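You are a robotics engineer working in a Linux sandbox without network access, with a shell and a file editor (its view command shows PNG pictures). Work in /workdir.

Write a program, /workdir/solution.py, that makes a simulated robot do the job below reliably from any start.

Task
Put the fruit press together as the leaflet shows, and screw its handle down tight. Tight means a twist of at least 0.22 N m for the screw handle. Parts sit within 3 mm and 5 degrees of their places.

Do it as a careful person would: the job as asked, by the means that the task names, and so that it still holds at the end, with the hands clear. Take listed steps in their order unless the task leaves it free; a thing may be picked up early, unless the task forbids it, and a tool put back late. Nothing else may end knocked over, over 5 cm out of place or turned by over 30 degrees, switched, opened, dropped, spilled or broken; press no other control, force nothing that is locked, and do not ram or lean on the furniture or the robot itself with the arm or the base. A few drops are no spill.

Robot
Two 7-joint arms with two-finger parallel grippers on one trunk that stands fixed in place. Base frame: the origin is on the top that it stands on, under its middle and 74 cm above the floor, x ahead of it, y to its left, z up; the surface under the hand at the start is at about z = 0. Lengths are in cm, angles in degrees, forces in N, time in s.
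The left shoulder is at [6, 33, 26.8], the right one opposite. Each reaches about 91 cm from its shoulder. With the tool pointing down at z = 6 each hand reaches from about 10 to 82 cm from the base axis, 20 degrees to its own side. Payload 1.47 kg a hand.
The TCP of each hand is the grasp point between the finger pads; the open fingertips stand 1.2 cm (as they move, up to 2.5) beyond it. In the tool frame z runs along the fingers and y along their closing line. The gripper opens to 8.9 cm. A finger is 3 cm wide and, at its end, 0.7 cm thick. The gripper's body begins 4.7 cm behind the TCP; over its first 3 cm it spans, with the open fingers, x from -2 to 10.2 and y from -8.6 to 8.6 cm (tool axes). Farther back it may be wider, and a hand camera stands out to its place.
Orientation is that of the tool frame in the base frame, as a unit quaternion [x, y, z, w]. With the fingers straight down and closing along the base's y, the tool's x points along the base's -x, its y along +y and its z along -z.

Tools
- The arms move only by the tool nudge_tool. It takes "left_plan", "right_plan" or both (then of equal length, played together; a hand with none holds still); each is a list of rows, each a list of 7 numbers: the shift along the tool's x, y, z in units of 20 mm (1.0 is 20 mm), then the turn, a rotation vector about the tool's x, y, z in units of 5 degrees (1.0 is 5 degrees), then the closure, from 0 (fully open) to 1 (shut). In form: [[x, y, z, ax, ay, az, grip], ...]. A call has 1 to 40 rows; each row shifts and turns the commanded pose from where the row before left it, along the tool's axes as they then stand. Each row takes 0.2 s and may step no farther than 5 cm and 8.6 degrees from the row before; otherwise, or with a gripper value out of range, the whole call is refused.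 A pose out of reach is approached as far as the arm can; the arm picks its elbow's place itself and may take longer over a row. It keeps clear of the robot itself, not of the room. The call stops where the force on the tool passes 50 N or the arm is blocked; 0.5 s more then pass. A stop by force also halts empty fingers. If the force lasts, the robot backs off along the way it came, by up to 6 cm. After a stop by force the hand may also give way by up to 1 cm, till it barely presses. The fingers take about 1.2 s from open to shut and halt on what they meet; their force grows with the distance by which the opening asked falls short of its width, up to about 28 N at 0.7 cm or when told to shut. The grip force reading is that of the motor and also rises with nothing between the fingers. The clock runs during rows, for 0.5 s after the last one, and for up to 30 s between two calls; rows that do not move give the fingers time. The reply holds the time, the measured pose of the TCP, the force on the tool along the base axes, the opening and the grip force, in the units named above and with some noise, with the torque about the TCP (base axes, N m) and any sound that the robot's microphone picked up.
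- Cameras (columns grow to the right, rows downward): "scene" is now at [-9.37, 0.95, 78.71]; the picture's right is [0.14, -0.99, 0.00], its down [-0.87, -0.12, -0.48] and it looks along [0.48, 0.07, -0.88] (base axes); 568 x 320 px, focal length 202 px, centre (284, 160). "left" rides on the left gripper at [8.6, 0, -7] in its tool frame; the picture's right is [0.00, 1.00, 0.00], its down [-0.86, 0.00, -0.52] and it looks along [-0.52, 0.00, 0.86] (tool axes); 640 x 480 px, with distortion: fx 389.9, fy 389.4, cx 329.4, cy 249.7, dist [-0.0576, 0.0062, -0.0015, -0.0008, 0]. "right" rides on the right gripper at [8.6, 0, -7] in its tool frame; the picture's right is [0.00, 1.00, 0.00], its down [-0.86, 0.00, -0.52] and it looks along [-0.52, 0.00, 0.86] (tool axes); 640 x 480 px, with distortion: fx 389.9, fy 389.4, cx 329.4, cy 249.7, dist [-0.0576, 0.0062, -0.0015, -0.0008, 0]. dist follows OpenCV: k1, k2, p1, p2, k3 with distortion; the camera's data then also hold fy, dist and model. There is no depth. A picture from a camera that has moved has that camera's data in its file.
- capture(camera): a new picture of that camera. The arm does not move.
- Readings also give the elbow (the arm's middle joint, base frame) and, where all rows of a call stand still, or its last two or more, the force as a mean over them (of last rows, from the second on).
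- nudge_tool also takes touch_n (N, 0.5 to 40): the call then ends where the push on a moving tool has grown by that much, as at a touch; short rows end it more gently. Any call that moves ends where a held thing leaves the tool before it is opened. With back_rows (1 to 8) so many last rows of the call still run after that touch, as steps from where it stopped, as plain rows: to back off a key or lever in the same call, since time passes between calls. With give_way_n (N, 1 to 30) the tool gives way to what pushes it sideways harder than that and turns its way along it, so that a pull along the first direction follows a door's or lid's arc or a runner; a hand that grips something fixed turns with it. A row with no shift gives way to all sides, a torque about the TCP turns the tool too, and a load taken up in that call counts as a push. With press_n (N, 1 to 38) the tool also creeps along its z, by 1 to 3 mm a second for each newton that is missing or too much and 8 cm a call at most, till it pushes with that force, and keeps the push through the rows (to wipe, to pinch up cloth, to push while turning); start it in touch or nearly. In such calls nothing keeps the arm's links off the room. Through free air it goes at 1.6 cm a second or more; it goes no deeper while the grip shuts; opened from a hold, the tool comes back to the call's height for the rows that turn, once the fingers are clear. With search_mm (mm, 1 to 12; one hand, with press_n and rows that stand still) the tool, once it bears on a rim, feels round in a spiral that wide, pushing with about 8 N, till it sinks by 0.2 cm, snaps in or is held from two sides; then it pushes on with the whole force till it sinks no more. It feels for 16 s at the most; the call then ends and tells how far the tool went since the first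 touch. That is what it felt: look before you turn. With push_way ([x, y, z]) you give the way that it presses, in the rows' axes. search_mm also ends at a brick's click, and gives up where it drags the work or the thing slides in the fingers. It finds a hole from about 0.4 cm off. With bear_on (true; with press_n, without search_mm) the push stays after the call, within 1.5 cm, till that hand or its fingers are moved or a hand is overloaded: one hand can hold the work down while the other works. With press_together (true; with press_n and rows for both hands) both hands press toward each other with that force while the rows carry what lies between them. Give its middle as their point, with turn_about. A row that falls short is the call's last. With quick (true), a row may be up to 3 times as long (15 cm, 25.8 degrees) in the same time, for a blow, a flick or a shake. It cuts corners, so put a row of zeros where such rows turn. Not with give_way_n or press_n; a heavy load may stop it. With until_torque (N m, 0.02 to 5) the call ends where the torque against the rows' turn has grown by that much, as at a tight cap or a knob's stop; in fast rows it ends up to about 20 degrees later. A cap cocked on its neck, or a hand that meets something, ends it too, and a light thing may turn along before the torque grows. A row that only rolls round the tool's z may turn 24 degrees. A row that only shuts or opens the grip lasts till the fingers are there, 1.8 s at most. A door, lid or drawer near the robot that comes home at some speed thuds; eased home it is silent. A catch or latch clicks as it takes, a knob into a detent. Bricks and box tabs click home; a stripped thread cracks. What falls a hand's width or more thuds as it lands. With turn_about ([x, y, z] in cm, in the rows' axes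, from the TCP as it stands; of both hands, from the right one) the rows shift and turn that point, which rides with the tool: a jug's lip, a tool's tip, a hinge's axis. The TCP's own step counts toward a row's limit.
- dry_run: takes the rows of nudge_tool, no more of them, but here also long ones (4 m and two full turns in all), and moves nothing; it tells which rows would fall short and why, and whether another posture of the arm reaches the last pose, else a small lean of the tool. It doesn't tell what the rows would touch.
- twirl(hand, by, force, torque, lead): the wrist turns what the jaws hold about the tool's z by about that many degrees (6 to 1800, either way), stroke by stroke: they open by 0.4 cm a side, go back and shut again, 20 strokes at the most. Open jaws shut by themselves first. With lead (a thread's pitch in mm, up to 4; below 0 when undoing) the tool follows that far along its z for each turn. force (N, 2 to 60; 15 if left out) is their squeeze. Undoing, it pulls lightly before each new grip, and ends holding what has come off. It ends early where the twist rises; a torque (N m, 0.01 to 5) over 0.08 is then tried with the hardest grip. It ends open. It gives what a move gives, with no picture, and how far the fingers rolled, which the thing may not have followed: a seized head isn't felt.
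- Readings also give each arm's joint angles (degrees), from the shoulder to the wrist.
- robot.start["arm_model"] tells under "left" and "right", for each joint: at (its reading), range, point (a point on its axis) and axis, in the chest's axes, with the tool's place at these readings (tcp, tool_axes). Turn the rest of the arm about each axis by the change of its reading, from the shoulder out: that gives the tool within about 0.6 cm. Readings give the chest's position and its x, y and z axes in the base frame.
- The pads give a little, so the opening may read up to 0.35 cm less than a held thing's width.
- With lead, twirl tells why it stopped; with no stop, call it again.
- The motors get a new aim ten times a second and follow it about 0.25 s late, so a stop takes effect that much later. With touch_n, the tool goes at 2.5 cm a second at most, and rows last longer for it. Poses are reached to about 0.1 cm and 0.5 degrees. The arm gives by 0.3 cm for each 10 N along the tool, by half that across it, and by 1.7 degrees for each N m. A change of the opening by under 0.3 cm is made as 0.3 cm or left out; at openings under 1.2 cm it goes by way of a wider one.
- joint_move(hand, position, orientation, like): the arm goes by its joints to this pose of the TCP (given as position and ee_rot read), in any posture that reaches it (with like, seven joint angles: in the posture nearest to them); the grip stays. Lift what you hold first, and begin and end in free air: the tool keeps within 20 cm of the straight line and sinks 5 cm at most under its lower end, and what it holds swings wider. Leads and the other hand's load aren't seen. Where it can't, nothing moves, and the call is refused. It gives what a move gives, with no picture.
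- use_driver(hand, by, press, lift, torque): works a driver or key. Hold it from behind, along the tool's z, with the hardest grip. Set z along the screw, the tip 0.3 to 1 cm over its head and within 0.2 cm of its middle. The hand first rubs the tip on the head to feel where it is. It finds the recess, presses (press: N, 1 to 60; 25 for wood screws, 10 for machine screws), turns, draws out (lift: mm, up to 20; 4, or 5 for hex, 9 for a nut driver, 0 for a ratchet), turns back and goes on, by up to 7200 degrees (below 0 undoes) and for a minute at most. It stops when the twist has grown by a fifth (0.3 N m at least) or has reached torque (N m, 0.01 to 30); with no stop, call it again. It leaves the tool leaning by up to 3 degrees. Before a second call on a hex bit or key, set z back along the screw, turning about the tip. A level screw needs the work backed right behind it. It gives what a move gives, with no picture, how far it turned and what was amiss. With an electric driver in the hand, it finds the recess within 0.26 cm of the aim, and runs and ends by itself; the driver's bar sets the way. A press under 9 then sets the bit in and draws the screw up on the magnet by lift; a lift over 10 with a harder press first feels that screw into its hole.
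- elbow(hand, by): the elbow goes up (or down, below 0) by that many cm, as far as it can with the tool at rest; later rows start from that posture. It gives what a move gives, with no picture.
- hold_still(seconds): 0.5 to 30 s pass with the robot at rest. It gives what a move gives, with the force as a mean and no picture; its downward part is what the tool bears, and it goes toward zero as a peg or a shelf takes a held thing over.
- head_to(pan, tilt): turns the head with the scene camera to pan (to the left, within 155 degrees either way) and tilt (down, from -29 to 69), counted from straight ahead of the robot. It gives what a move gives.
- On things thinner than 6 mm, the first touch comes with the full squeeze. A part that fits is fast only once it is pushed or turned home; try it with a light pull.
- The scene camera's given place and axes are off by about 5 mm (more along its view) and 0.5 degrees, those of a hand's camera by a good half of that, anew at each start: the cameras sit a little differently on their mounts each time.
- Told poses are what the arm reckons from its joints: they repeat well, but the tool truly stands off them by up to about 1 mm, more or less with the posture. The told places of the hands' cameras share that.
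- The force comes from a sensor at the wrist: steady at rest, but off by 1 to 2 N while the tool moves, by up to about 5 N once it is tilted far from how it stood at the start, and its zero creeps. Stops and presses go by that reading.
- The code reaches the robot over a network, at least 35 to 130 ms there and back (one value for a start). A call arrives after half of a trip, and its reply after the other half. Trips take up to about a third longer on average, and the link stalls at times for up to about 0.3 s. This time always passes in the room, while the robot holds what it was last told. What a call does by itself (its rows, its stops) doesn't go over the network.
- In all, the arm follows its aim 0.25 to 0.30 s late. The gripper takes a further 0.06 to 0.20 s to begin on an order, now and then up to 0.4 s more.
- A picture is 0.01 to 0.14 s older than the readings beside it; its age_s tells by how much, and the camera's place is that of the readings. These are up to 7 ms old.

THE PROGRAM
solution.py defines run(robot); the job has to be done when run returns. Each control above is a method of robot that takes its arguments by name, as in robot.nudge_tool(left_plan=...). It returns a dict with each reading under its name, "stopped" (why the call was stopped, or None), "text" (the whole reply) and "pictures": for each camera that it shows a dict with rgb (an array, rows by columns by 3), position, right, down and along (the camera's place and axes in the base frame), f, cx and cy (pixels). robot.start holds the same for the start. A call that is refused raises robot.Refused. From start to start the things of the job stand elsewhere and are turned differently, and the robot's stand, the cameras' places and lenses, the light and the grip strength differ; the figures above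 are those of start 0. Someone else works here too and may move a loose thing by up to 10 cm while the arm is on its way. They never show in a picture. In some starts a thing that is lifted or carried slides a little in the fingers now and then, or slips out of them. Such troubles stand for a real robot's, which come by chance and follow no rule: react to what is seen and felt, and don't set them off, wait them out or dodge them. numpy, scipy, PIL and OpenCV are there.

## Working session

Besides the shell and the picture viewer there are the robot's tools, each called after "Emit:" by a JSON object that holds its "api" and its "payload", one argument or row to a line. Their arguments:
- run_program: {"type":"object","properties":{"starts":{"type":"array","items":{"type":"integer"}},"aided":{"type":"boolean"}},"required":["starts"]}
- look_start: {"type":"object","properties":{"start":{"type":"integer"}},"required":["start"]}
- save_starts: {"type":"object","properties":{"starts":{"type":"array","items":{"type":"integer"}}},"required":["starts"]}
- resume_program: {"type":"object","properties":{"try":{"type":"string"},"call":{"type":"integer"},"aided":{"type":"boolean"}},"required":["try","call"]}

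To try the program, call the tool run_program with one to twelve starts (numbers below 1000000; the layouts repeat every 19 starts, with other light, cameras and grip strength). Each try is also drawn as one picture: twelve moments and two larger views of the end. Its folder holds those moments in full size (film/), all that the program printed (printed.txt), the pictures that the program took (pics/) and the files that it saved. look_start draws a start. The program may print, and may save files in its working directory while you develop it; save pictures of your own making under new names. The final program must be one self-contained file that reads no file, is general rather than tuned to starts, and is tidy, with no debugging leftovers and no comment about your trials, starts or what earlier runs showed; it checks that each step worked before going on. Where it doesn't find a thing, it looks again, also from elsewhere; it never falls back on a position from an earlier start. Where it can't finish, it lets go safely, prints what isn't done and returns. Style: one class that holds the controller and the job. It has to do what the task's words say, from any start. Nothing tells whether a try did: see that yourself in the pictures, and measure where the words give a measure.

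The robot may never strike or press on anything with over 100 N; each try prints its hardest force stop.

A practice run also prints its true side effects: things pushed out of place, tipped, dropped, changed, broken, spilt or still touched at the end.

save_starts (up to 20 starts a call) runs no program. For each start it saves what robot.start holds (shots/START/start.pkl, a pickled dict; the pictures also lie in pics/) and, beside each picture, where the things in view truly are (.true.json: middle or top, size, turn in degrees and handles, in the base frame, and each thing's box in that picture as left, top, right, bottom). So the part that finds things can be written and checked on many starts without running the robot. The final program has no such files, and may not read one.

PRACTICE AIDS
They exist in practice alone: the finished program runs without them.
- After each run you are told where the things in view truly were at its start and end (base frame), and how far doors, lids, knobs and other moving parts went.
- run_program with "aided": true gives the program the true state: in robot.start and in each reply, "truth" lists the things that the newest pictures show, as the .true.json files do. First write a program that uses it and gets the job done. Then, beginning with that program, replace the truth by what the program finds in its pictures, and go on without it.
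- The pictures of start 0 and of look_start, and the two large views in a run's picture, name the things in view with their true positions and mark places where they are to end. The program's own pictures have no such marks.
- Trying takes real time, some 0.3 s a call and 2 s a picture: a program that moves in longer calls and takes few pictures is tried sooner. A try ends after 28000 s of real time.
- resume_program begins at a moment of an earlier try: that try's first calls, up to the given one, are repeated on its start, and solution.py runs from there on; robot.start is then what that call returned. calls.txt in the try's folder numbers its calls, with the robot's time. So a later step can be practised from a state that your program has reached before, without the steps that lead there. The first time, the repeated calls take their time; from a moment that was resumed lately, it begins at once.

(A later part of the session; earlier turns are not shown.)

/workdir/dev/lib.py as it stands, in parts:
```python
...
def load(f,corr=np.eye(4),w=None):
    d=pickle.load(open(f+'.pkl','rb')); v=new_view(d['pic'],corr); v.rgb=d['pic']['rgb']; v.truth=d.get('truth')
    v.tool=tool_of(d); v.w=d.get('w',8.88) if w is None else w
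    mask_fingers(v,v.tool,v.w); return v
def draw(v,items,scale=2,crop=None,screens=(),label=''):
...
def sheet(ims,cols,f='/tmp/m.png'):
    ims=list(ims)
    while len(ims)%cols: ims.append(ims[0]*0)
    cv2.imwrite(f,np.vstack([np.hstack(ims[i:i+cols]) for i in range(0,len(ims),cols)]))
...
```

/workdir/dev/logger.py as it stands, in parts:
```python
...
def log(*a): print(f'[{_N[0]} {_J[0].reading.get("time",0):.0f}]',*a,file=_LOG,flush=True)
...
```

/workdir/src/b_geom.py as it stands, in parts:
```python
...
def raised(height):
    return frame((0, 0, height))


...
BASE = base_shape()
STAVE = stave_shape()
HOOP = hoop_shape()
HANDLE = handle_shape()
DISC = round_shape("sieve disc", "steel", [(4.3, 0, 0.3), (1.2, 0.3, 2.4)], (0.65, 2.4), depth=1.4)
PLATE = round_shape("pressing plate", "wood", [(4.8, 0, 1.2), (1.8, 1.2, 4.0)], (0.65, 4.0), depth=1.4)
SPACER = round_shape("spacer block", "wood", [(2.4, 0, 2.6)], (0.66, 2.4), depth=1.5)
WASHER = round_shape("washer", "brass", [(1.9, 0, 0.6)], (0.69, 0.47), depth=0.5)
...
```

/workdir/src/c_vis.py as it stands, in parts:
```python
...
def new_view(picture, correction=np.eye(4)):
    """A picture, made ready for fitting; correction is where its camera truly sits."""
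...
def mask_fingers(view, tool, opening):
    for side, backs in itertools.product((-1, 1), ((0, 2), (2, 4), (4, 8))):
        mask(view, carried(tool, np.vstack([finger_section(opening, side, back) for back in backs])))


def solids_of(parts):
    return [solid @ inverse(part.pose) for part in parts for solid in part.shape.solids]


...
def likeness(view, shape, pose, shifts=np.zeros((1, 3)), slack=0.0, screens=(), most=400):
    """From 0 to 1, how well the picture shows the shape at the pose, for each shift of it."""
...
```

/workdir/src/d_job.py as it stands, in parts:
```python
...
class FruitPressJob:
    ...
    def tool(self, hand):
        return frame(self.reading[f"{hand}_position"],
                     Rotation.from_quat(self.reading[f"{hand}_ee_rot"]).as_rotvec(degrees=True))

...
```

```bash
cd /workdir && grep -v "\]     [lr] " runs/011_start0/log.txt | cut -c1-230 | head -120
```

```text
[11 12]   fit calibrate base 0.93 [-0.03 -0.01 -0.11] [-0.15 -0.17 -0.01]
[14 15]   fit calibrate base 0.89 [-0.04  0.    0.02] [-0.28 -0.32  0.  ]
[17 20]   fit calibrate base 0.93 [-0.36  0.1  -0.05] [-0.26  0.29 -0.24]
[20 24]   fit calibrate base 0.90 [-0.29  0.49 -0.08] [ 0.27  0.24 -0.04]
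[20 24] CAL right [33.94  7.42 -0.  ] h-1.5 t0.0 [ 0.09  0.06 -0.07] [0.17 0.32 0.03]
[23 30] SEARCH hoop [ 39.34 -13.96   0.82] h0.1 t0.0; space [ 35.93 -26.04   0.82] h0.0 t0.0; space [ 43.   -27.93   0.85] h0.0 t0.0; washe [ 26.02 -27.53   1.27] h-0.0 t0.0; handl [ 26.03 -13.94   0.86] h89.9 t0.1;
[28 41]   fit calibrate base 0.94 [ 0.29  0.08 -0.07] [0.11 0.2  0.09]
[31 44]   fit calibrate base 0.88 [ 0.29  0.07 -0.06] [-0.13  0.01  0.05]
[34 49]   fit calibrate base 0.92 [-0.02  0.21  0.11] [-0.05 -0.04  0.03]
[37 53]   fit calibrate base 0.91 [-0.23 -0.1  -0.09] [ 0.19 -0.16  0.12]
[37 53] CAL left [33.99  7.36  0.01] h-1.4 t0.0 [-0.08 -0.27 -0.14] [-0.04 -0.02 -0.05]
[43 64] SEARCH hoop [ 39.34 -13.96   0.82] h0.1 t0.0; space [ 35.93 -26.04   0.82] h0.0 t0.0; space [ 43.   -27.93   0.85] h0.0 t0.0; washe [ 26.02 -27.53   1.27] h-0.0 t0.0; handl [ 26.03 -13.94   0.86] h89.9 t0.1; sieve [22.26 2
[44 64]    dry left hand would fall short: row 6, 7 (row 6: the arm would meet the robot's body; short by 6.0 cm and 0.0 degrees; no clear posture reaches the last pose from here; it does with the tool turned by [-1
[45 64]    dry left hand would fall short: row 6, 7 (row 6: joint 2, 4 at its end (1 is at the shoulder); short by 3.0 cm and 0.0 degrees; another posture of the arm reaches the last pose)
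[46 64]    dry left hand would fall short: row 6, 7 (row 6: the arm would meet the robot's body; short by 6.1 cm and 0.0 degrees; no clear posture reaches the last pose from here; it does with the tool turned by [-7
[47 64]    dry left hand would fall short: row 6, 7 (row 6: joint 2, 4 at its end (1 is at the shoulder); short by 2.9 cm and 0.0 degrees; another posture of the arm reaches the last pose)
[48 64]    dry left hand would fall short: row 6, 7 (row 6: joint 2, 4 at its end (1 is at the shoulder); short by 3.0 cm and 0.0 degrees; no clear posture reaches the last pose from here; it does with the tool turn
[49 64]    dry left hand would fall short: row 6, 7 (row 6: joint 2, 4 at its end (1 is at the shoulder); short by 2.9 cm and 0.0 degrees; another posture of the arm reaches the last pose)
[50 64]    dry left hand would fall short: row 6, 7 (row 6: joint 2, 4 at its end (1 is at the shoulder); short by 3.0 cm and 0.0 degrees; another posture of the arm reaches the last pose)
[51 64]    dry left hand would fall short: row 4, 5, 6, 7 (row 4: the arm would meet the robot's body; short by 0.9 cm and 2.0 degrees; no clear posture reaches the last pose from here; it does with the tool turned 
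[52 64]    dry left hand would fall short: row 6, 7 (row 6: joint 2, 4 at its end (1 is at the shoulder); short by 3.0 cm and 0.0 degrees; another posture of the arm reaches the last pose)
[53 64]    dry left hand would fall short: row 4, 5, 6, 7 (row 4: the arm would meet the robot's body; short by 2.3 cm and 7.0 degrees; no clear posture reaches the last pose from here; it does with the tool turned 
[54 64]    dry left hand would fall short: row 6, 7 (row 6: joint 2, 4 at its end (1 is at the shoulder); short by 3.0 cm and 0.0 degrees; another posture of the arm reaches the last pose)
[55 64]    dry left hand would fall short: row 6, 7 (row 6: joint 2, 4 at its end (1 is at the shoulder); short by 3.0 cm and 0.0 degrees; another posture of the arm reaches the last pose)
[56 64]    dry left hand would fall short: row 7, 8 (row 7: joint 2, 4 at its end (1 is at the shoulder); short by 3.0 cm and 0.0 degrees; another posture of the arm reaches the last pose)
[57 64]    dry left hand would fall short: row 7, 8 (row 7: joint 2, 4 at its end (1 is at the shoulder); short by 2.9 cm and 0.0 degrees; another posture of the arm reaches the last pose)
[58 64]    dry left hand would fall short: row 8, 9 (row 8: joint 2, 4 at its end (1 is at the shoulder); short by 2.9 cm and 0.0 degrees; another posture of the arm reaches the last pose)
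[59 64]    dry left hand would fall short: row 8, 9 (row 8: joint 2, 4 at its end (1 is at the shoulder); short by 2.9 cm and 0.0 degrees; another posture of the arm reaches the last pose)
[60 64]    dry left hand would fall short: row 8, 9 (row 8: joint 2, 4 at its end (1 is at the shoulder); short by 3.0 cm and 0.0 degrees; another posture of the arm reaches the last pose)
[61 64]    dry left hand would fall short: row 9, 10 (row 9: the arm would meet the robot's body; short by 6.0 cm and 0.0 degrees; no clear posture reaches the last pose from here; it does with the tool turned by [8
[62 64]    dry left hand would fall short: row 9, 10 (row 9: the arm would meet the robot's body; short by 6.0 cm and 0.0 degrees; no clear posture reaches the last pose from here; it does with the tool turned by [4
[63 64]    dry left hand would fall short: row 10, 11 (row 10: joint 2, 4 at its end (1 is at the shoulder); short by 3.0 cm and 0.0 degrees; no clear posture reaches the last pose from here; it does with the tool t
[64 64]    dry left hand would fall short: row 10, 11 (row 10: joint 2, 4 at its end (1 is at the shoulder); short by 3.0 cm and 0.0 degrees; another posture of the arm reaches the last pose)
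[65 64]    dry left hand would fall short: row 11, 12 (row 11: joint 4, 7 at its end (1 is at the shoulder); short by 4.4 cm and 0.0 degrees; another posture of the arm reaches the last pose)
[66 64]    dry left hand would fall short: row 10, 11, 12 (row 10: the arm would meet the robot's body; short by 6.6 cm and 1.0 degrees; no clear posture reaches the last pose from here; it does with the tool turned
[67 64]    dry left hand would fall short: row 7 (row 7: joint 2, 4 at its end (1 is at the shoulder); short by 3.8 cm and 0.0 degrees; another posture of the arm reaches the last pose)
[68 64]    dry left hand would fall short: row 5, 6, 7 (row 5: the arm would meet the robot's body; short by 6.6 cm and 0.0 degrees; no clear posture reaches the last pose from here; it does with the tool turned by 
[69 64]    dry left hand would fall short: row 4, 5, 6, 7 (row 4: the arm would meet the robot's body; short by 0.9 cm and 2.0 degrees; no clear posture reaches the last pose from here; it does with the tool turned 
[70 64]    dry left hand would fall short: row 7 (row 7: the arm would meet the robot's body; short by 1.2 cm and 0.0 degrees; another posture of the arm reaches the last pose)
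[71 64]    dry left hand would fall short: row 6, 7 (row 6: the arm would meet the robot's body; short by 4.4 cm and 0.0 degrees; no clear posture reaches the last pose from here; it does with the tool turned by [-7
[72 64]    dry left hand would fall short: row 7 (row 7: joint 2, 4 at its end (1 is at the shoulder); short by 3.7 cm and 0.0 degrees; no clear posture reaches the last pose from here; it does with the tool turned 
[73 64]    dry left hand would fall short: row 6, 7 (row 6: joint 2, 4 at its end (1 is at the shoulder); short by 6.3 cm and 0.0 degrees; no clear posture reaches the last pose from here; it does with the tool turn
[74 64] GRASP sieve disc [22.26 28.42  0.88] h-0.7 t8.8 wound 44 lean 15
[76 74]   fit approach sieve disc 0.05 [-0.99  0.68 -0.33] [-0.01 -0.02  0.  ]
[79 77] SEARCH hoop [ 39.34 -13.96   0.82] h0.1 t0.0; space [ 35.93 -26.04   0.82] h0.0 t0.0; space [ 43.   -27.93   0.85] h0.0 t0.0; washe [ 26.02 -27.53   1.27] h-0.0 t0.0; handl [ 26.03 -13.94   0.86] h89.9 t0.1; press [20.16 4
[80 77]    dry left hand would fall short: row 3, 4, 5, 6 (row 3: the arm would meet the robot's body; short by 2.2 cm and 7.0 degrees; no clear posture reaches the last pose from here)
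[81 77]    dry left hand would fall short: row 3, 4, 5, 6 (row 3: the arm would meet the robot's body; short by 3.0 cm and 13.0 degrees; no clear posture reaches the last pose from here)
[82 77]    dry left hand would fall short: row 2, 3, 4, 5 (row 2: the arm would meet the robot's body; short by 1.0 cm and 3.0 degrees; no clear posture reaches the last pose from here)
[83 77]    dry left hand would fall short: row 3, 4, 5, 6 (row 3: the arm would meet the robot's body; short by 2.9 cm and 16.0 degrees; no clear posture reaches the last pose from here)
[84 77]    dry left hand would fall short: row 2, 3, 4, 5 (row 2: the arm would meet the robot's body; short by 0.6 cm and 2.0 degrees; no clear posture reaches the last pose from here)
[85 77]    dry left hand would fall short: row 4, 5, 6, 7 (row 4: the arm would meet the robot's body; short by 3.1 cm and 22.0 degrees; no clear posture reaches the last pose from here)
[86 77]    dry left hand would fall short: row 3, 4, 5, 6 (row 3: the arm would meet the robot's body; short by 1.6 cm and 6.0 degrees; no clear posture reaches the last pose from here; it does with the tool turned 
[87 77]    dry left hand would fall short: row 3, 4, 5, 6, 7 (row 3: the arm would meet the robot's body; short by 0.4 cm and 3.0 degrees; no clear posture reaches the last pose from here)
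[88 77]    dry left hand would fall short: row 3, 4, 5, 6 (row 3: the arm would meet the robot's body; short by 2.6 cm and 13.0 degrees; no clear posture reaches the last pose from here)
[89 77]    dry left hand would fall short: row 4, 5, 6, 7 (row 4: the arm would meet the robot's body; short by 2.7 cm and 27.0 degrees; no clear posture reaches the last pose from here; it does with the tool turned
[90 77]    dry left hand would fall short: row 6, 7, 8 (row 6: the arm would meet the robot's body; short by 5.6 cm and 0.0 degrees; no clear posture reaches the last pose from here; it does with the tool turned by 
[91 77]    dry left hand would fall short: row 6, 7, 8 (row 6: the arm would meet the robot's body; short by 6.2 cm and 0.0 degrees; no clear posture reaches the last pose from here; it does with the tool turned by 
[92 77]    dry left hand would fall short: row 7, 8, 9 (row 7: the arm would meet the robot's body; short by 6.2 cm and 0.0 degrees; no clear posture reaches the last pose from here; it does with the tool turned by 
[93 77]    dry left hand would fall short: row 7, 8, 9 (row 7: the arm would meet the robot's body; short by 4.5 cm and 0.0 degrees; no clear posture reaches the last pose from here; it does with the tool turned by 
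[94 77]    dry left hand would fall short: row 8, 9 (row 8: the arm would meet the robot's body; short by 6.3 cm and 0.0 degrees; no clear posture reaches the last pose from here)
[95 77]    dry left hand would fall short: row 7, 8, 9, 10 (row 7: the arm would meet the robot's body; short by 0.4 cm and 8.0 degrees; no clear posture reaches the last pose from here)
[96 77]    dry left hand would fall short: row 7, 8, 9, 10 (row 7: the arm would meet the robot's body; short by 0.9 cm and 19.0 degrees; no clear posture reaches the last pose from here)
[97 77]    dry left hand would fall short: row 7, 8, 9, 10 (row 7: the arm would meet the robot's body; short by 1.3 cm and 30.0 degrees; no clear posture reaches the last pose from here)
[98 77]    dry left hand would fall short: row 7, 8, 9, 10, 11 (row 7: the arm would meet the robot's body; short by 0.2 cm and 5.0 degrees; no clear posture reaches the last pose from here)
[99 77]    dry left hand would fall short: row 7, 8, 9, 10, 11 (row 7: the arm would meet the robot's body; short by 0.8 cm and 20.0 degrees; no clear posture reaches the last pose from here)
[100 77]    dry left hand would fall short: row 8, 9, 10, 11, 12 (row 8: the arm would meet the robot's body; short by 1.0 cm and 29.0 degrees; no clear posture reaches the last pose from here)
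[101 77]    dry left hand would fall short: row 7, 8, 9, 10, 11, 12 (row 7: the arm would meet the robot's body; short by 0.2 cm and 5.0 degrees; no clear posture reaches the last pose from here; it does with the too
[102 77]    dry left hand would fall short: row 3, 4, 5, 6 (row 3: the arm would meet the robot's body; short by 3.1 cm and 13.0 degrees; no clear posture reaches the last pose from here)
[103 77]    dry left hand would fall short: row 2, 3, 4, 5 (row 2: the arm would meet the robot's body; short by 1.1 cm and 2.0 degrees; no clear posture reaches the last pose from here)
[104 77]    dry left hand would fall short: row 3, 4, 5, 6 (row 3: the arm would meet the robot's body; short by 2.2 cm and 9.0 degrees; no clear posture reaches the last pose from here)
[105 77]    dry left hand would fall short: row 3, 4, 5, 6 (row 3: the arm would meet the robot's body; short by 2.3 cm and 9.0 degrees; no clear posture reaches the last pose from here)
[106 77]    dry left hand would fall short: row 3, 4, 5, 6 (row 3: the arm would meet the robot's body; short by 2.6 cm and 13.0 degrees; no clear posture reaches the last pose from here)
[107 77]    dry left hand would fall short: row 4, 5 (row 4: the arm would meet the robot's body; short by 1.6 cm and 0.0 degrees; no clear posture reaches the last pose from here)
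[108 77]    dry left hand would fall short: row 3, 4, 5, 6 (row 3: the arm would meet the robot's body; short by 2.5 cm and 13.0 degrees; no clear posture reaches the last pose from here)
[109 77]    dry left hand would fall short: row 3, 4, 5, 6 (row 3: the arm would meet the robot's body; short by 2.1 cm and 9.0 degrees; no clear posture reaches the last pose from here)
[110 77]    dry left hand would fall short: row 4, 5, 6, 7 (row 4: the arm would meet the robot's body; short by 3.1 cm and 20.0 degrees; no clear posture reaches the last pose from here)
[111 77]    dry left hand would fall short: row 4, 5 (row 4: the arm would meet the robot's body; short by 3.4 cm and 0.0 degrees; another posture of the arm reaches the last pose)
[112 77]    dry left hand would fall short: row 3, 4, 5, 6 (row 3: the arm would meet the robot's body; short by 2.9 cm and 20.0 degrees; no clear posture reaches the last pose from here)
[113 77]    dry left hand would fall short: row 3, 4, 5, 6 (row 3: the arm would meet the robot's body; short by 4.0 cm and 19.0 degrees; no clear posture reaches the last pose from here)
[114 77]    dry left hand would fall short: row 3, 4, 5 (row 3: the arm would meet the robot's body; short by 5.7 cm and 0.0 degrees; no clear posture reaches the last pose from here; it does with the tool turned by 
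[115 77]    dry left hand would fall short: row 4, 5, 6, 7 (row 4: the arm would meet the robot's body; short by 2.7 cm and 21.0 degrees; no clear posture reaches the last pose from here)
[116 77]    dry left hand would fall short: row 3, 4, 5, 6, 7 (row 3: the arm would meet the robot's body; short by 0.4 cm and 3.0 degrees; no clear posture reaches the last pose from here)
[117 77]    dry left hand would fall short: row 3, 4, 5, 6, 7 (row 3: the arm would meet the robot's body; short by 0.5 cm and 3.0 degrees; no clear posture reaches the last pose from here)
[118 77]    dry left hand would fall short: row 3, 4, 5, 6 (row 3: the arm would meet the robot's body; short by 0.6 cm and 3.0 degrees; no clear posture reaches the last pose from here; it does with the tool turned 
[119 77]    dry left hand would fall short: row 6, 7 (row 6: the arm would meet the robot's body; short by 1.7 cm and 0.0 degrees; no clear posture reaches the last pose from here; it does with the tool turned by [-2
[120 77]    dry left hand would fall short: row 3, 4, 5, 6, 7 (row 3: the arm would meet the robot's body; short by 0.7 cm and 7.0 degrees; no clear posture reaches the last pose from here)
[121 77] GRASP sieve disc [16.92 28.57  0.14] h2.3 t0.0 wound 146 lean 15
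[123 89]   fit approach sieve disc 0.91 [-0.01  0.   -0.11] [-0.02 -0.03 -0.  ]
[128 95] SEAT sieve disc [0.  0.  2.6] h-75.0 t0.0 gap 5.3
[130 99]   fit see_load sieve disc 0.53 [ 0.13 -0.25  0.02] [-9.71 -5.98 -0.  ]
[130 99] LOAD sieve disc base moved [-0.    0.01  0.03] [-0.   -0.   -0.05]
[137 114]   fit see_load sieve disc 0.68 [-0.08  0.07  0.02] [-0.07  0.05 -0.  ]
[137 114] LOAD sieve disc base moved [-0.01 -0.02  0.01] [-0.    0.   -0.02]
[142 124]   fit is_seated sieve disc 0.76 [ 0.09 -0.    0.03] [ 0.01 -0.03  0.  ]
[142 124] SEATED sieve disc True
[143 124] GRASP stave [41.03 31.61  0.82] h93.7 t0.3 wound 96 lean 0
[145 128]   fit approach stave 0.78 [ 0.01 -0.06  0.  ] [0.05 0.17 0.28]
[150 135] SEAT stave [ 3.96 -3.96  2.6 ] h45.0 t0.0 gap 0
[152 139]   fit see_load stave 0.92 [-0.04  0.   -0.06] [-0.24  0.95 -0.01]
[152 139] LOAD stave base moved [-0.01 -0.02  0.03] [ 0.    0.   -0.05]
[157 146]   fit is_seated stave 0.93 [-0.18 -0.05 -0.04] [-0.24  1.74 -0.48]
[157 146] SEATED stave True
[158 146] GRASP stave [41.56 25.04  0.81] h94.4 t0.1 wound 107 lean 0
[160 150]   fit approach stave 0.79 [-0.02 -0.02  0.01] [ 0.01  0.17 -0.17]
[165 156] SEAT stave [-3.96  3.96  2.6 ] h45.0 t0.0 gap 0
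[167 160]   fit see_load stave 0.89 [-0.6   0.02  0.16] [-0.14  2.54 -0.08]
[167 160] LOAD stave base moved [-0.01  0.01  0.03] [-0.   -0.01 -0.04]
[174 183]   fit see_load stave 0.76 [ 0.77 -0.01 -0.1 ] [-0.14 -3.22 -0.01]
[174 183] LOAD stave base moved [-0.    0.02  0.02] [-0.   -0.   -0.03]
[179 189]   fit is_seated stave 0.92 [-0.31  0.    0.06] [-0.16  1.95  0.47]
[179 189] SEATED stave False
[180 189] GRASP stave [46.6  25.35  0.8 ] h94.0 t0.1 wound 105 lean 0
[182 193]   fit approach stave 0.74 [ 0.01 -0.06  0.  ] [-0.36  0.22 -1.85]
[187 199] SEAT stave [ 5.6 -0.   2.6] h90.0 t0.0 gap 0
[189 203]   fit see_load stave 0.76 [-0.57  0.09  0.15] [0.18 2.82 0.03]
[189 203] LOAD stave base moved [-0.03 -0.    0.02] [ 0.    0.   -0.06]
[196 225]   fit see_load stave 0.89 [ 0.82 -0.07  0.01] [-0.56 -5.17  0.52]
[196 225] LOAD stave base moved [-0.01 -0.02  0.03] [ 0.    0.   -0.07]
[201 232]   fit is_seated stave 0.94 [-0.1  -0.02  0.19] [-0.18 -0.31  0.02]
[201 232] SEATED stave True
```

View /workdir/runs/011_start0/film.png

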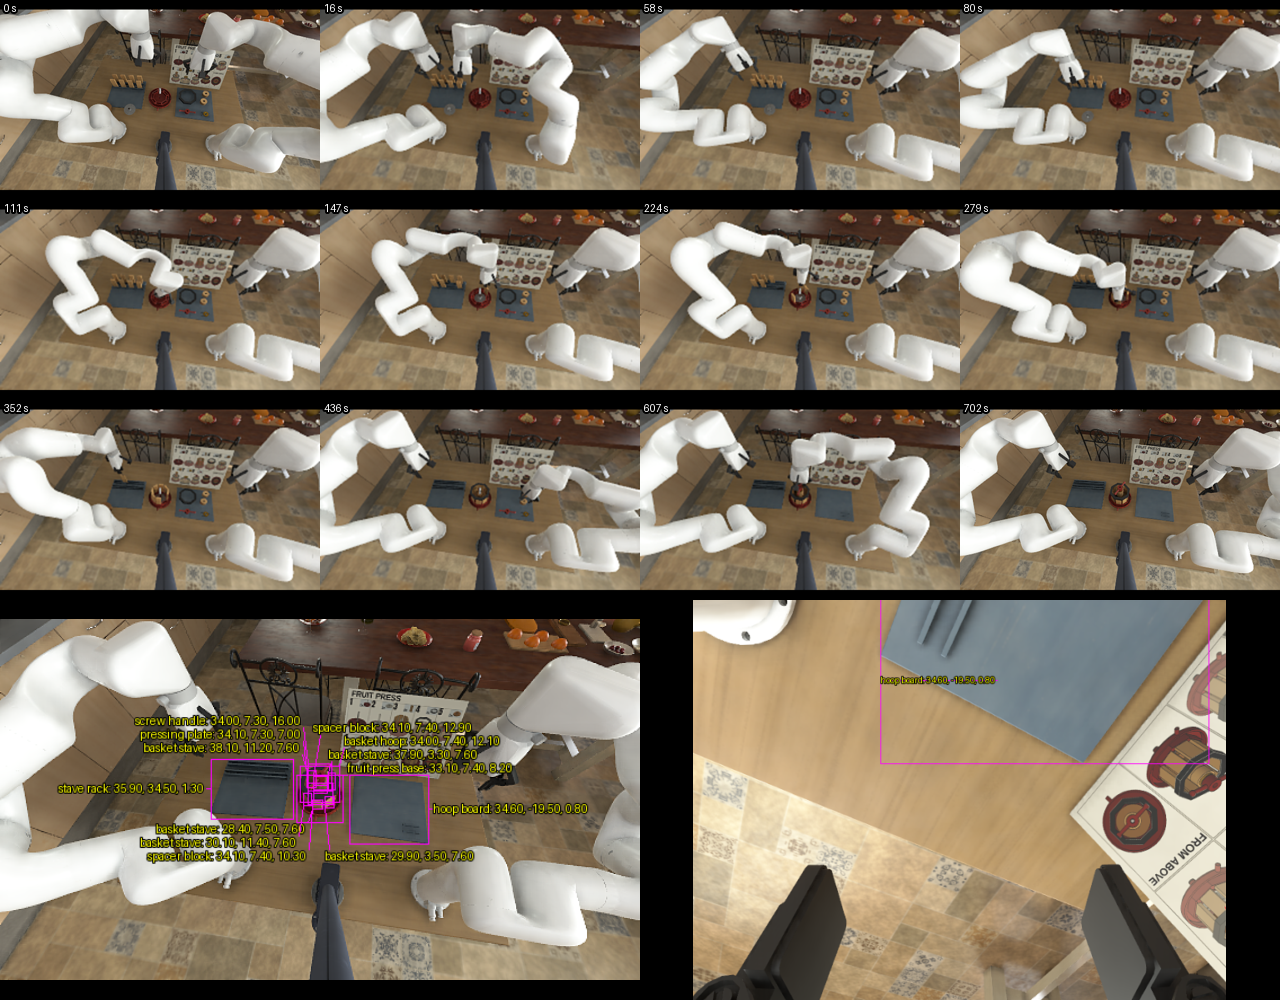

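```bash
cd /workdir && sed -i "s/if 'every row' not in o\['text'\]: log('   dry',o\['text'\]\[:200\].replace('\\\\n',' '))/if 'every row' not in o['text']: log('    d',o['text'][:200].replace('\\\\n',' '))/" dev/logger.py && cat > dev/lg.sh <<'EOF'
#!/bin/bash
# summary of a log: dev/lg.sh run [from] [to]
grep -v -E "\]     [lrd] |\]    dry|SEARCH|calibrate" runs/$1/log.txt | awk -v a=${2:-0} -v b=${3:-99999} '{n=substr($1,2)+0} n>=a&&n<=b' | grep -v -E "LOAD|SEATED.*True" | sed -E 's/ +/ /g; s/\[ /[/g' | cut -c1-150
EOF
chmod +x dev/lg.sh; dev/lg.sh 011_start0 202 | grep -v -E "(GRASP|SEAT) stave" | awk '{printf "%-85s%s", $0, (NR%2?"":"\n")}'
cat >> dev/lib.py <<'EOF'
SH={s.name:s for s in (BASE,STAVE,HOOP,HANDLE,DISC,PLATE,SPACER,WASHER)}
def lv(run,n):
    d=pickle.load(open(f'runs/{run}/v{n:04d}.pkl','rb')); v=new_view(d['pic'],d['corr']); v.rgb=d['pic']['rgb']; v.truth=d['truth']; v.tool=d['tool']; v.w=d['w']; v.base=d['base']
    mask_fingers(v,v.tool,v.w); P=lambda n,T: SimpleNamespace(shape=SH[n],pose=T)
    v.held=d['held'] and P(*d['held']); v.loose=[P(*x) for x in d['loose']]; v.fitted=[P(n,v.base@T) for n,T in d['fitted']]
    v.press=[P('base',v.base)]+v.fitted if v.base is not None else []
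    return v
def looks(run): return sorted(int(f[-8:-4]) for f in glob.glob(f'runs/{run}/v*.pkl'))
EOF
cat > dev/t_x.py <<'EOF'
exec(open('dev/lib.py').read())
ims=[]
for n in (152,167,174,189,196):
    v=lv('011_start0',n); T=v.tool@v.held.pose
    ims.append(draw(v,[(STAVE,T)],2.2,None,label=str(n))[330:1000,550:860])
sheet(ims,5)
EOF
python3 dev/t_x.py
```

```text
[204 236] fit approach stave 0.77 [0.08 -0.02 0.01] [-0.09 0.1 1.76]                 [211 247] fit see_load stave 0.85 [-0.07 0.06 0.01] [0.15 -0.36 -0.04]               
[216 254] fit is_seated stave 0.85 [-0.08 -0.02 0.16] [-0.29 0.02 -0.3 ]             [219 258] fit approach stave 0.75 [0.02 -0.04 -0. ] [-0.22 0.14 -1.06]               
[226 269] fit see_load stave 0.88 [-0.56 0.05 0.22] [-0.13 2.97 0.15]                [233 281] fit is_seated stave 0.94 [-0.23 -0.03 0. ] [-0.11 1.94 -0.36]              
[236 285] fit approach stave 0.84 [-0.02 0.05 0. ] [0.04 0.17 0.55]                  [243 296] fit see_load stave 0.79 [-0.46 -0.01 0.09] [-0.34 2.29 -0. ]               
[250 319] fit see_load stave 0.79 [0.56 -0. 0.03] [0. -3.61 0.01]                    [255 326] fit is_seated stave 0.83 [-0.07 -0.11 0.19] [-0.59 -0.24 -1.53]            
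[258 330] fit approach stave 0.86 [0.08 0.01 0. ] [-0.05 0.08 0.42]                  [265 341] fit see_load stave 0.93 [-0.01 0.04 -0.15] [-0.21 1.26 0.01]               
[270 348] fit is_seated stave 0.88 [-0.13 -0.03 0.15] [-0.53 -0.33 -0.38]            [273 352] fit approach stave 0.69 [0.01 0.02 0. ] [0.06 0.12 1.43]                   
[280 364] fit see_load stave 0.89 [-0.02 -0. 0.01] [-0.22 0.4 -0.04]                 [285 371] fit is_seated stave 0.88 [-0.15 -0.01 0.22] [-0.47 0.2 -0.12]              
[288 376] GRASP hoop [39.34 -13.96 0.82] h0.1 t0.0 wound 72 lean 0                   [290 380] fit approach hoop 0.86 [0.03 0.04 -0.04] [0.03 0.07 -0.08]                 
[295 386] SEAT hoop [0. 0. 11.3] h-0.0 t0.0 gap 0                                    [297 389] fit see_load hoop 0.75 [0.08 0.03 -0.02] [0.09 0. 0.06]                    
[303 397] fit is_seated hoop 0.86 [0. 0.03 -0.14] [0.06 0.02 -0.03]                  [306 401] GRASP pressing plate [20.16 46.63 0.56] h-0.1 t6.9 wound 75 lean 0         
[308 405] fit approach pressing plate 0.81 [-0.02 -0.01 0.01] [0.31 -7.11 0.02]      [313 412] SEAT pressing plate [0. 0. 5.] h-75.0 t0.0 gap 2.0                         
[315 418] fit see_load pressing plate 0.80 [-0.06 -0. 0.02] [-0.03 -0.07 -0. ]       [320 429] fit is_seated pressing plate 0.77 [-0.01 0.07 -0. ] [-0.07 -0.05 0. ]      
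[323 433] GRASP spacer block [35.93 -26.04 0.82] h0.0 t0.0 wound 58 lean 0           [325 436] fit approach spacer block 0.96 [0.05 0.03 -0.04] [-0.06 0.02 0. ]          
[330 443] SEAT spacer block [0. 0. 9.] h15.0 t0.0 gap 0                              [332 448] fit see_load spacer block 0.89 [0.04 0.03 0.02] [0.38 0.1 -0. ]            
[337 458] fit is_seated spacer block 0.93 [0.11 0.01 -0.03] [-0.06 0.1 0. ]          [338 458] GRASP spacer block [43. -27.93 0.85] h0.0 t0.0 wound 68 lean 0             
[340 462] fit approach spacer block 0.97 [0.07 0.03 -0.07] [-0.03 0.03 0. ]          [345 469] SEAT spacer block [0. 0. 11.6] h30.0 t0.0 gap 0                            
[347 474] fit see_load spacer block 0.79 [0.08 -0.05 -0.01] [0.13 0.15 0. ]          [352 482] fit is_seated spacer block 0.79 [0.11 0.06 0.03] [0.38 0.53 -0. ]          
[353 482] GRASP washer [26.02 -27.53 1.27] h-0.0 t0.0 wound 75 lean 0                [355 486] fit approach washer 0.93 [0.08 0.11 0.3 ] [-0.05 -0.01 -0. ]               
[360 492] SEAT washer [0. 0. 14.2] h30.0 t0.0 gap 0.3                                [362 496] fit see_load washer 0.90 [0.09 -0.06 -0.02] [-0.44 0.22 -0. ]              
[367 502] fit is_seated washer 0.76 [-0.05 0.04 0.06] [-3.51 0.46 0.02]              [368 502] GRASP handle [26.03 -13.94 0.86] h89.9 t0.1 wound 134 lean 0               
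[370 506] fit approach handle 0.85 [0.02 -0.07 -0.11] [-0. 0.04 -0.03]               [375 512] SEAT handle [0. 0. 15.8] h180.0 t0.0 gap 0                                 
[377 517] fit see_load handle 0.82 [-0.1 -0.05 0.01] [0.07 -0.07 0.07]               [382 522] fit is_seated handle 0.85 [-0.01 0. 0.03] [-0.06 -0.11 0.26]               
[451 702] PRINT The press is put together and its handle is tight.                   
```

View /tmp/m.png

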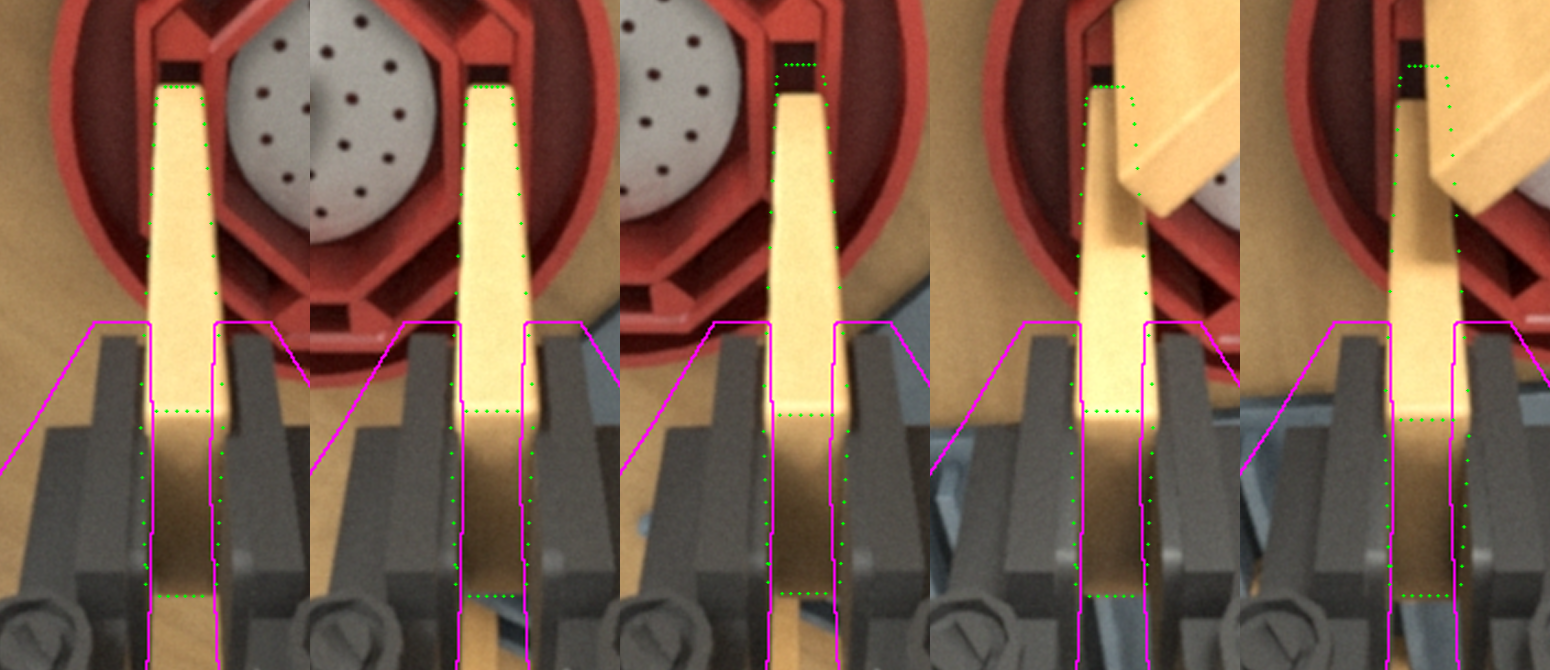

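```bash
cd /workdir && cat > dev/t_x.py <<'EOF'
exec(open('dev/lib.py').read())
ims=[]
for n in (130,297,315,347,362,377):
    v=lv('011_start0',n); T=v.tool@v.held.pose
    ims.append(draw(v,[(v.held.shape,T)],0.85,None,solids_of(v.press),label=f'{n} {likeness(v,v.held.shape,T,screens=solids_of(v.press))[0]:.2f}'))
for n,sh,z in ((142,DISC,2.6),(367,WASHER,14.2),(320,PLATE,5)):
    v=lv('011_start0',n); ims.append(draw(v,[(sh,v.base@raised(z))],0.85,None,solids_of(v.press),label=str(n)))
sheet(ims,3)
EOF
python3 dev/t_x.py; grep -E "^\[(13[0-9]|14[01]|29[7-9]|30[0-2]|38[3-9]|39[0-2]|44[0-9]) " runs/011_start0/log.txt | grep -v -E "fit|LOAD" | sed -E 's/ +/ /g' | cut -c1-200
```

```text
[131 99] l 2 [33.24, 6.57, 20.34] F [0.8, 0.6, -1.6] Mz 0.01 w 2.4 J [139, -39, -68, 132, -56, 90, -41]
[132 101] l 30 {'touch_n': 4} [33.22, 6.6, 16.56] F [0.1, -0.2, -1.8] Mz 0.0 w 2.4 J [141, -38, -73, 135, -59, 85, -39] stopped in row 14 (left hand): the force on the tool changed by as much as was a
[133 104] l 3 {'press_n': 8} [33.24, 6.61, 16.14] F [-3.5, -2.4, 0.5] Mz 0.02 w 2.4 J [141, -38, -74, 135, -59, 84, -39]
[134 105] l 3 {'press_n': 10, 'search_mm': 3} [33.28, 6.66, 13.19] F [0.5, -0.1, -1.5] Mz 0.0 w 2.4 J [144, -37, -79, 138, -62, 79, -37] the left tool went since the first touch: [0.02, 0.04, -2.86]
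[135 111] l 8 [33.32, 6.7, 20.94] F [0.4, 0.6, -1.6] Mz -0.01 w 2.4 J [137, -39, -66, 132, -55, 90, -43]
[136 113] l 1 [33.21, 6.6, 20.98] F [0.5, 0.6, -1.6] Mz 0.0 w 2.4 J [138, -38, -66, 131, -55, 90, -42]
[138 114] l 1 [33.17, 6.51, 20.18] F [0.9, 0.4, -2.3] Mz 0.02 w 2.4 J [138, -38, -67, 132, -56, 89, -42]
[139 116] l 30 {'touch_n': 4} [33.26, 6.62, 11.32] F [0.5, 0.3, -1.8] Mz 0.03 w 2.4 J [147, -36, -84, 138, -63, 77, -36]
[140 122] l 1 [33.28, 6.52, 11.3] F [0.8, 0.6, -0.1] Mz 0.01 w 3.15 J [148, -36, -84, 138, -63, 77, -36]
[141 123] l 3 [33.2, 6.63, 15.31] F [0.7, 0.5, -0.2] Mz 0.01 w 3.15 J [142, -37, -75, 136, -59, 82, -38]
[298 389] r 1 [29.66, 3.33, 16.5] F [-0.3, 0.0, -2.1] Mz 0.02 w 1.44 J [139, -14, -79, 130, -17, 54, -64]
[299 391] r 8 {'touch_n': 4} [29.56, 3.27, 14.77] F [0.2, 0.1, -2.6] Mz 0.03 w 1.44 J [144, -12, -85, 132, -16, 50, -65] stopped in row 8 (right hand): the force on the tool changed by as much as was 
[300 393] r 3 {'press_n': 8} [29.65, 3.36, 14.3] F [-0.2, 0.4, 1.8] Mz 0.03 w 1.44 J [146, -11, -88, 132, -15, 49, -65]
[301 394] r 1 [29.64, 3.34, 14.31] F [0.1, -0.2, -0.1] Mz 0.03 w 2.19 J [147, -11, -88, 132, -15, 49, -65]
[302 396] r 3 [29.65, 3.35, 18.25] F [0.5, -0.2, 0.1] Mz 0.02 w 2.19 J [135, -16, -74, 129, -18, 57, -62]
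[383 522] r 3 [33.87, 7.51, 21.78] F [-0.3, -0.4, 0.0] Mz 0.04 w 5.16 J [161, -39, -89, 110, -41, 75, -93]
[384 524] r 3 [33.97, 7.38, 18.84] F [-0.1, -0.1, -0.3] Mz 0.04 w 5.16 J [162, -40, -92, 113, -43, 71, -92]
[385 525] r 1 [33.92, 7.34, 18.81] F [-0.7, -4.2, 1.3] Mz 0.04 w 3.39 J [162, -40, -92, 113, -43, 72, -92]
[386 526] r 18 {'press_n': 3, 'until_torque': 0.25} [34.05, 7.35, 18.68] F [1.8, -1.8, 1.6] Mz 0.07 w 3.39 J [175, -14, -116, 116, -15, 59, 68]
[387 531] r 1 [33.94, 7.44, 18.65] F [0.1, -0.1, -0.3] Mz 0.03 w 5.16 J [175, -14, -116, 116, -15, 59, 68]
[388 532] r 24 [33.89, 7.48, 21.67] F [-0.6, 0.0, 0.0] Mz 0.03 w 5.16 J [163, -52, -83, 109, -52, 84, -87]
[389 538] r 3 [33.84, 7.51, 18.65] F [-0.1, 0.0, 0.2] Mz 0.03 w 5.16 J [163, -54, -85, 112, -55, 81, -85]
[390 539] r 1 [33.86, 7.37, 18.63] F [-0.6, -3.2, -0.2] Mz 0.02 w 3.39 J [163, -54, -85, 112, -55, 81, -85]
[391 540] r 18 {'press_n': 3, 'until_torque': 0.25} [34.11, 7.33, 18.51] F [2.5, -4.6, 4.0] Mz 0.07 w 3.39 J [169, -18, -108, 116, -21, 60, 72]
[392 544] r 1 [34.11, 7.33, 18.51] F [-0.2, 0.0, 0.0] Mz 0.03 w 5.16 J [169, -18, -108, 116, -21, 60, 73]
[440 678] r 1 [33.86, 7.35, 17.55] F [-0.5, -4.3, 1.2] Mz 0.05 w 3.39 J [163, -56, -86, 113, -57, 81, -80]
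[441 679] r 18 {'press_n': 3, 'until_torque': 0.25} [34.11, 7.34, 17.43] F [3.4, -2.7, 3.6] Mz 0.15 w 3.39 J [169, -21, -108, 116, -23, 59, 78]
[442 684] r 1 [34.1, 7.34, 17.42] F [-0.2, -0.2, 0.2] Mz 0.04 w 5.16 J [169, -21, -108, 117, -23, 59, 78]
[443 685] r 24 [33.65, 7.56, 20.32] F [-0.1, -0.7, -0.3] Mz 0.04 w 5.16 J [163, -54, -83, 110, -54, 84, -81]
[444 691] r 3 [33.8, 7.43, 17.39] F [-0.6, -0.6, 0.0] Mz 0.02 w 5.16 J [163, -56, -86, 113, -57, 81, -80]
[445 692] r 1 [33.78, 7.39, 17.39] F [-0.6, -4.7, 0.9] Mz 0.09 w 3.39 J [163, -56, -86, 113, -57, 81, -80]
[446 693] r 18 {'press_n': 3, 'until_torque': 0.25} [33.8, 7.5, 17.32] F [-0.5, 0.1, 0.8] Mz -0.26 w 3.27 J [163, -50, -89, 113, -52, 76, -49] stopped in row 4 (right hand): the torque grew by the amo
[447 695] r 1 [33.78, 7.52, 17.32] F [0.2, 0.1, 0.2] Mz 0.45 w 3.27 J [163, -49, -89, 114, -52, 76, -48]
[448 696] r 1 [33.78, 7.52, 17.31] F [-0.1, -0.5, 0.0] Mz 0.03 w 4.05 J [163, -49, -89, 114, -51, 75, -47]
[449 697] r 3 [33.78, 7.51, 21.33] F [-0.2, 0.0, 0.2] Mz 0.03 w 4.05 J [162, -47, -86, 110, -48, 80, -49]
```

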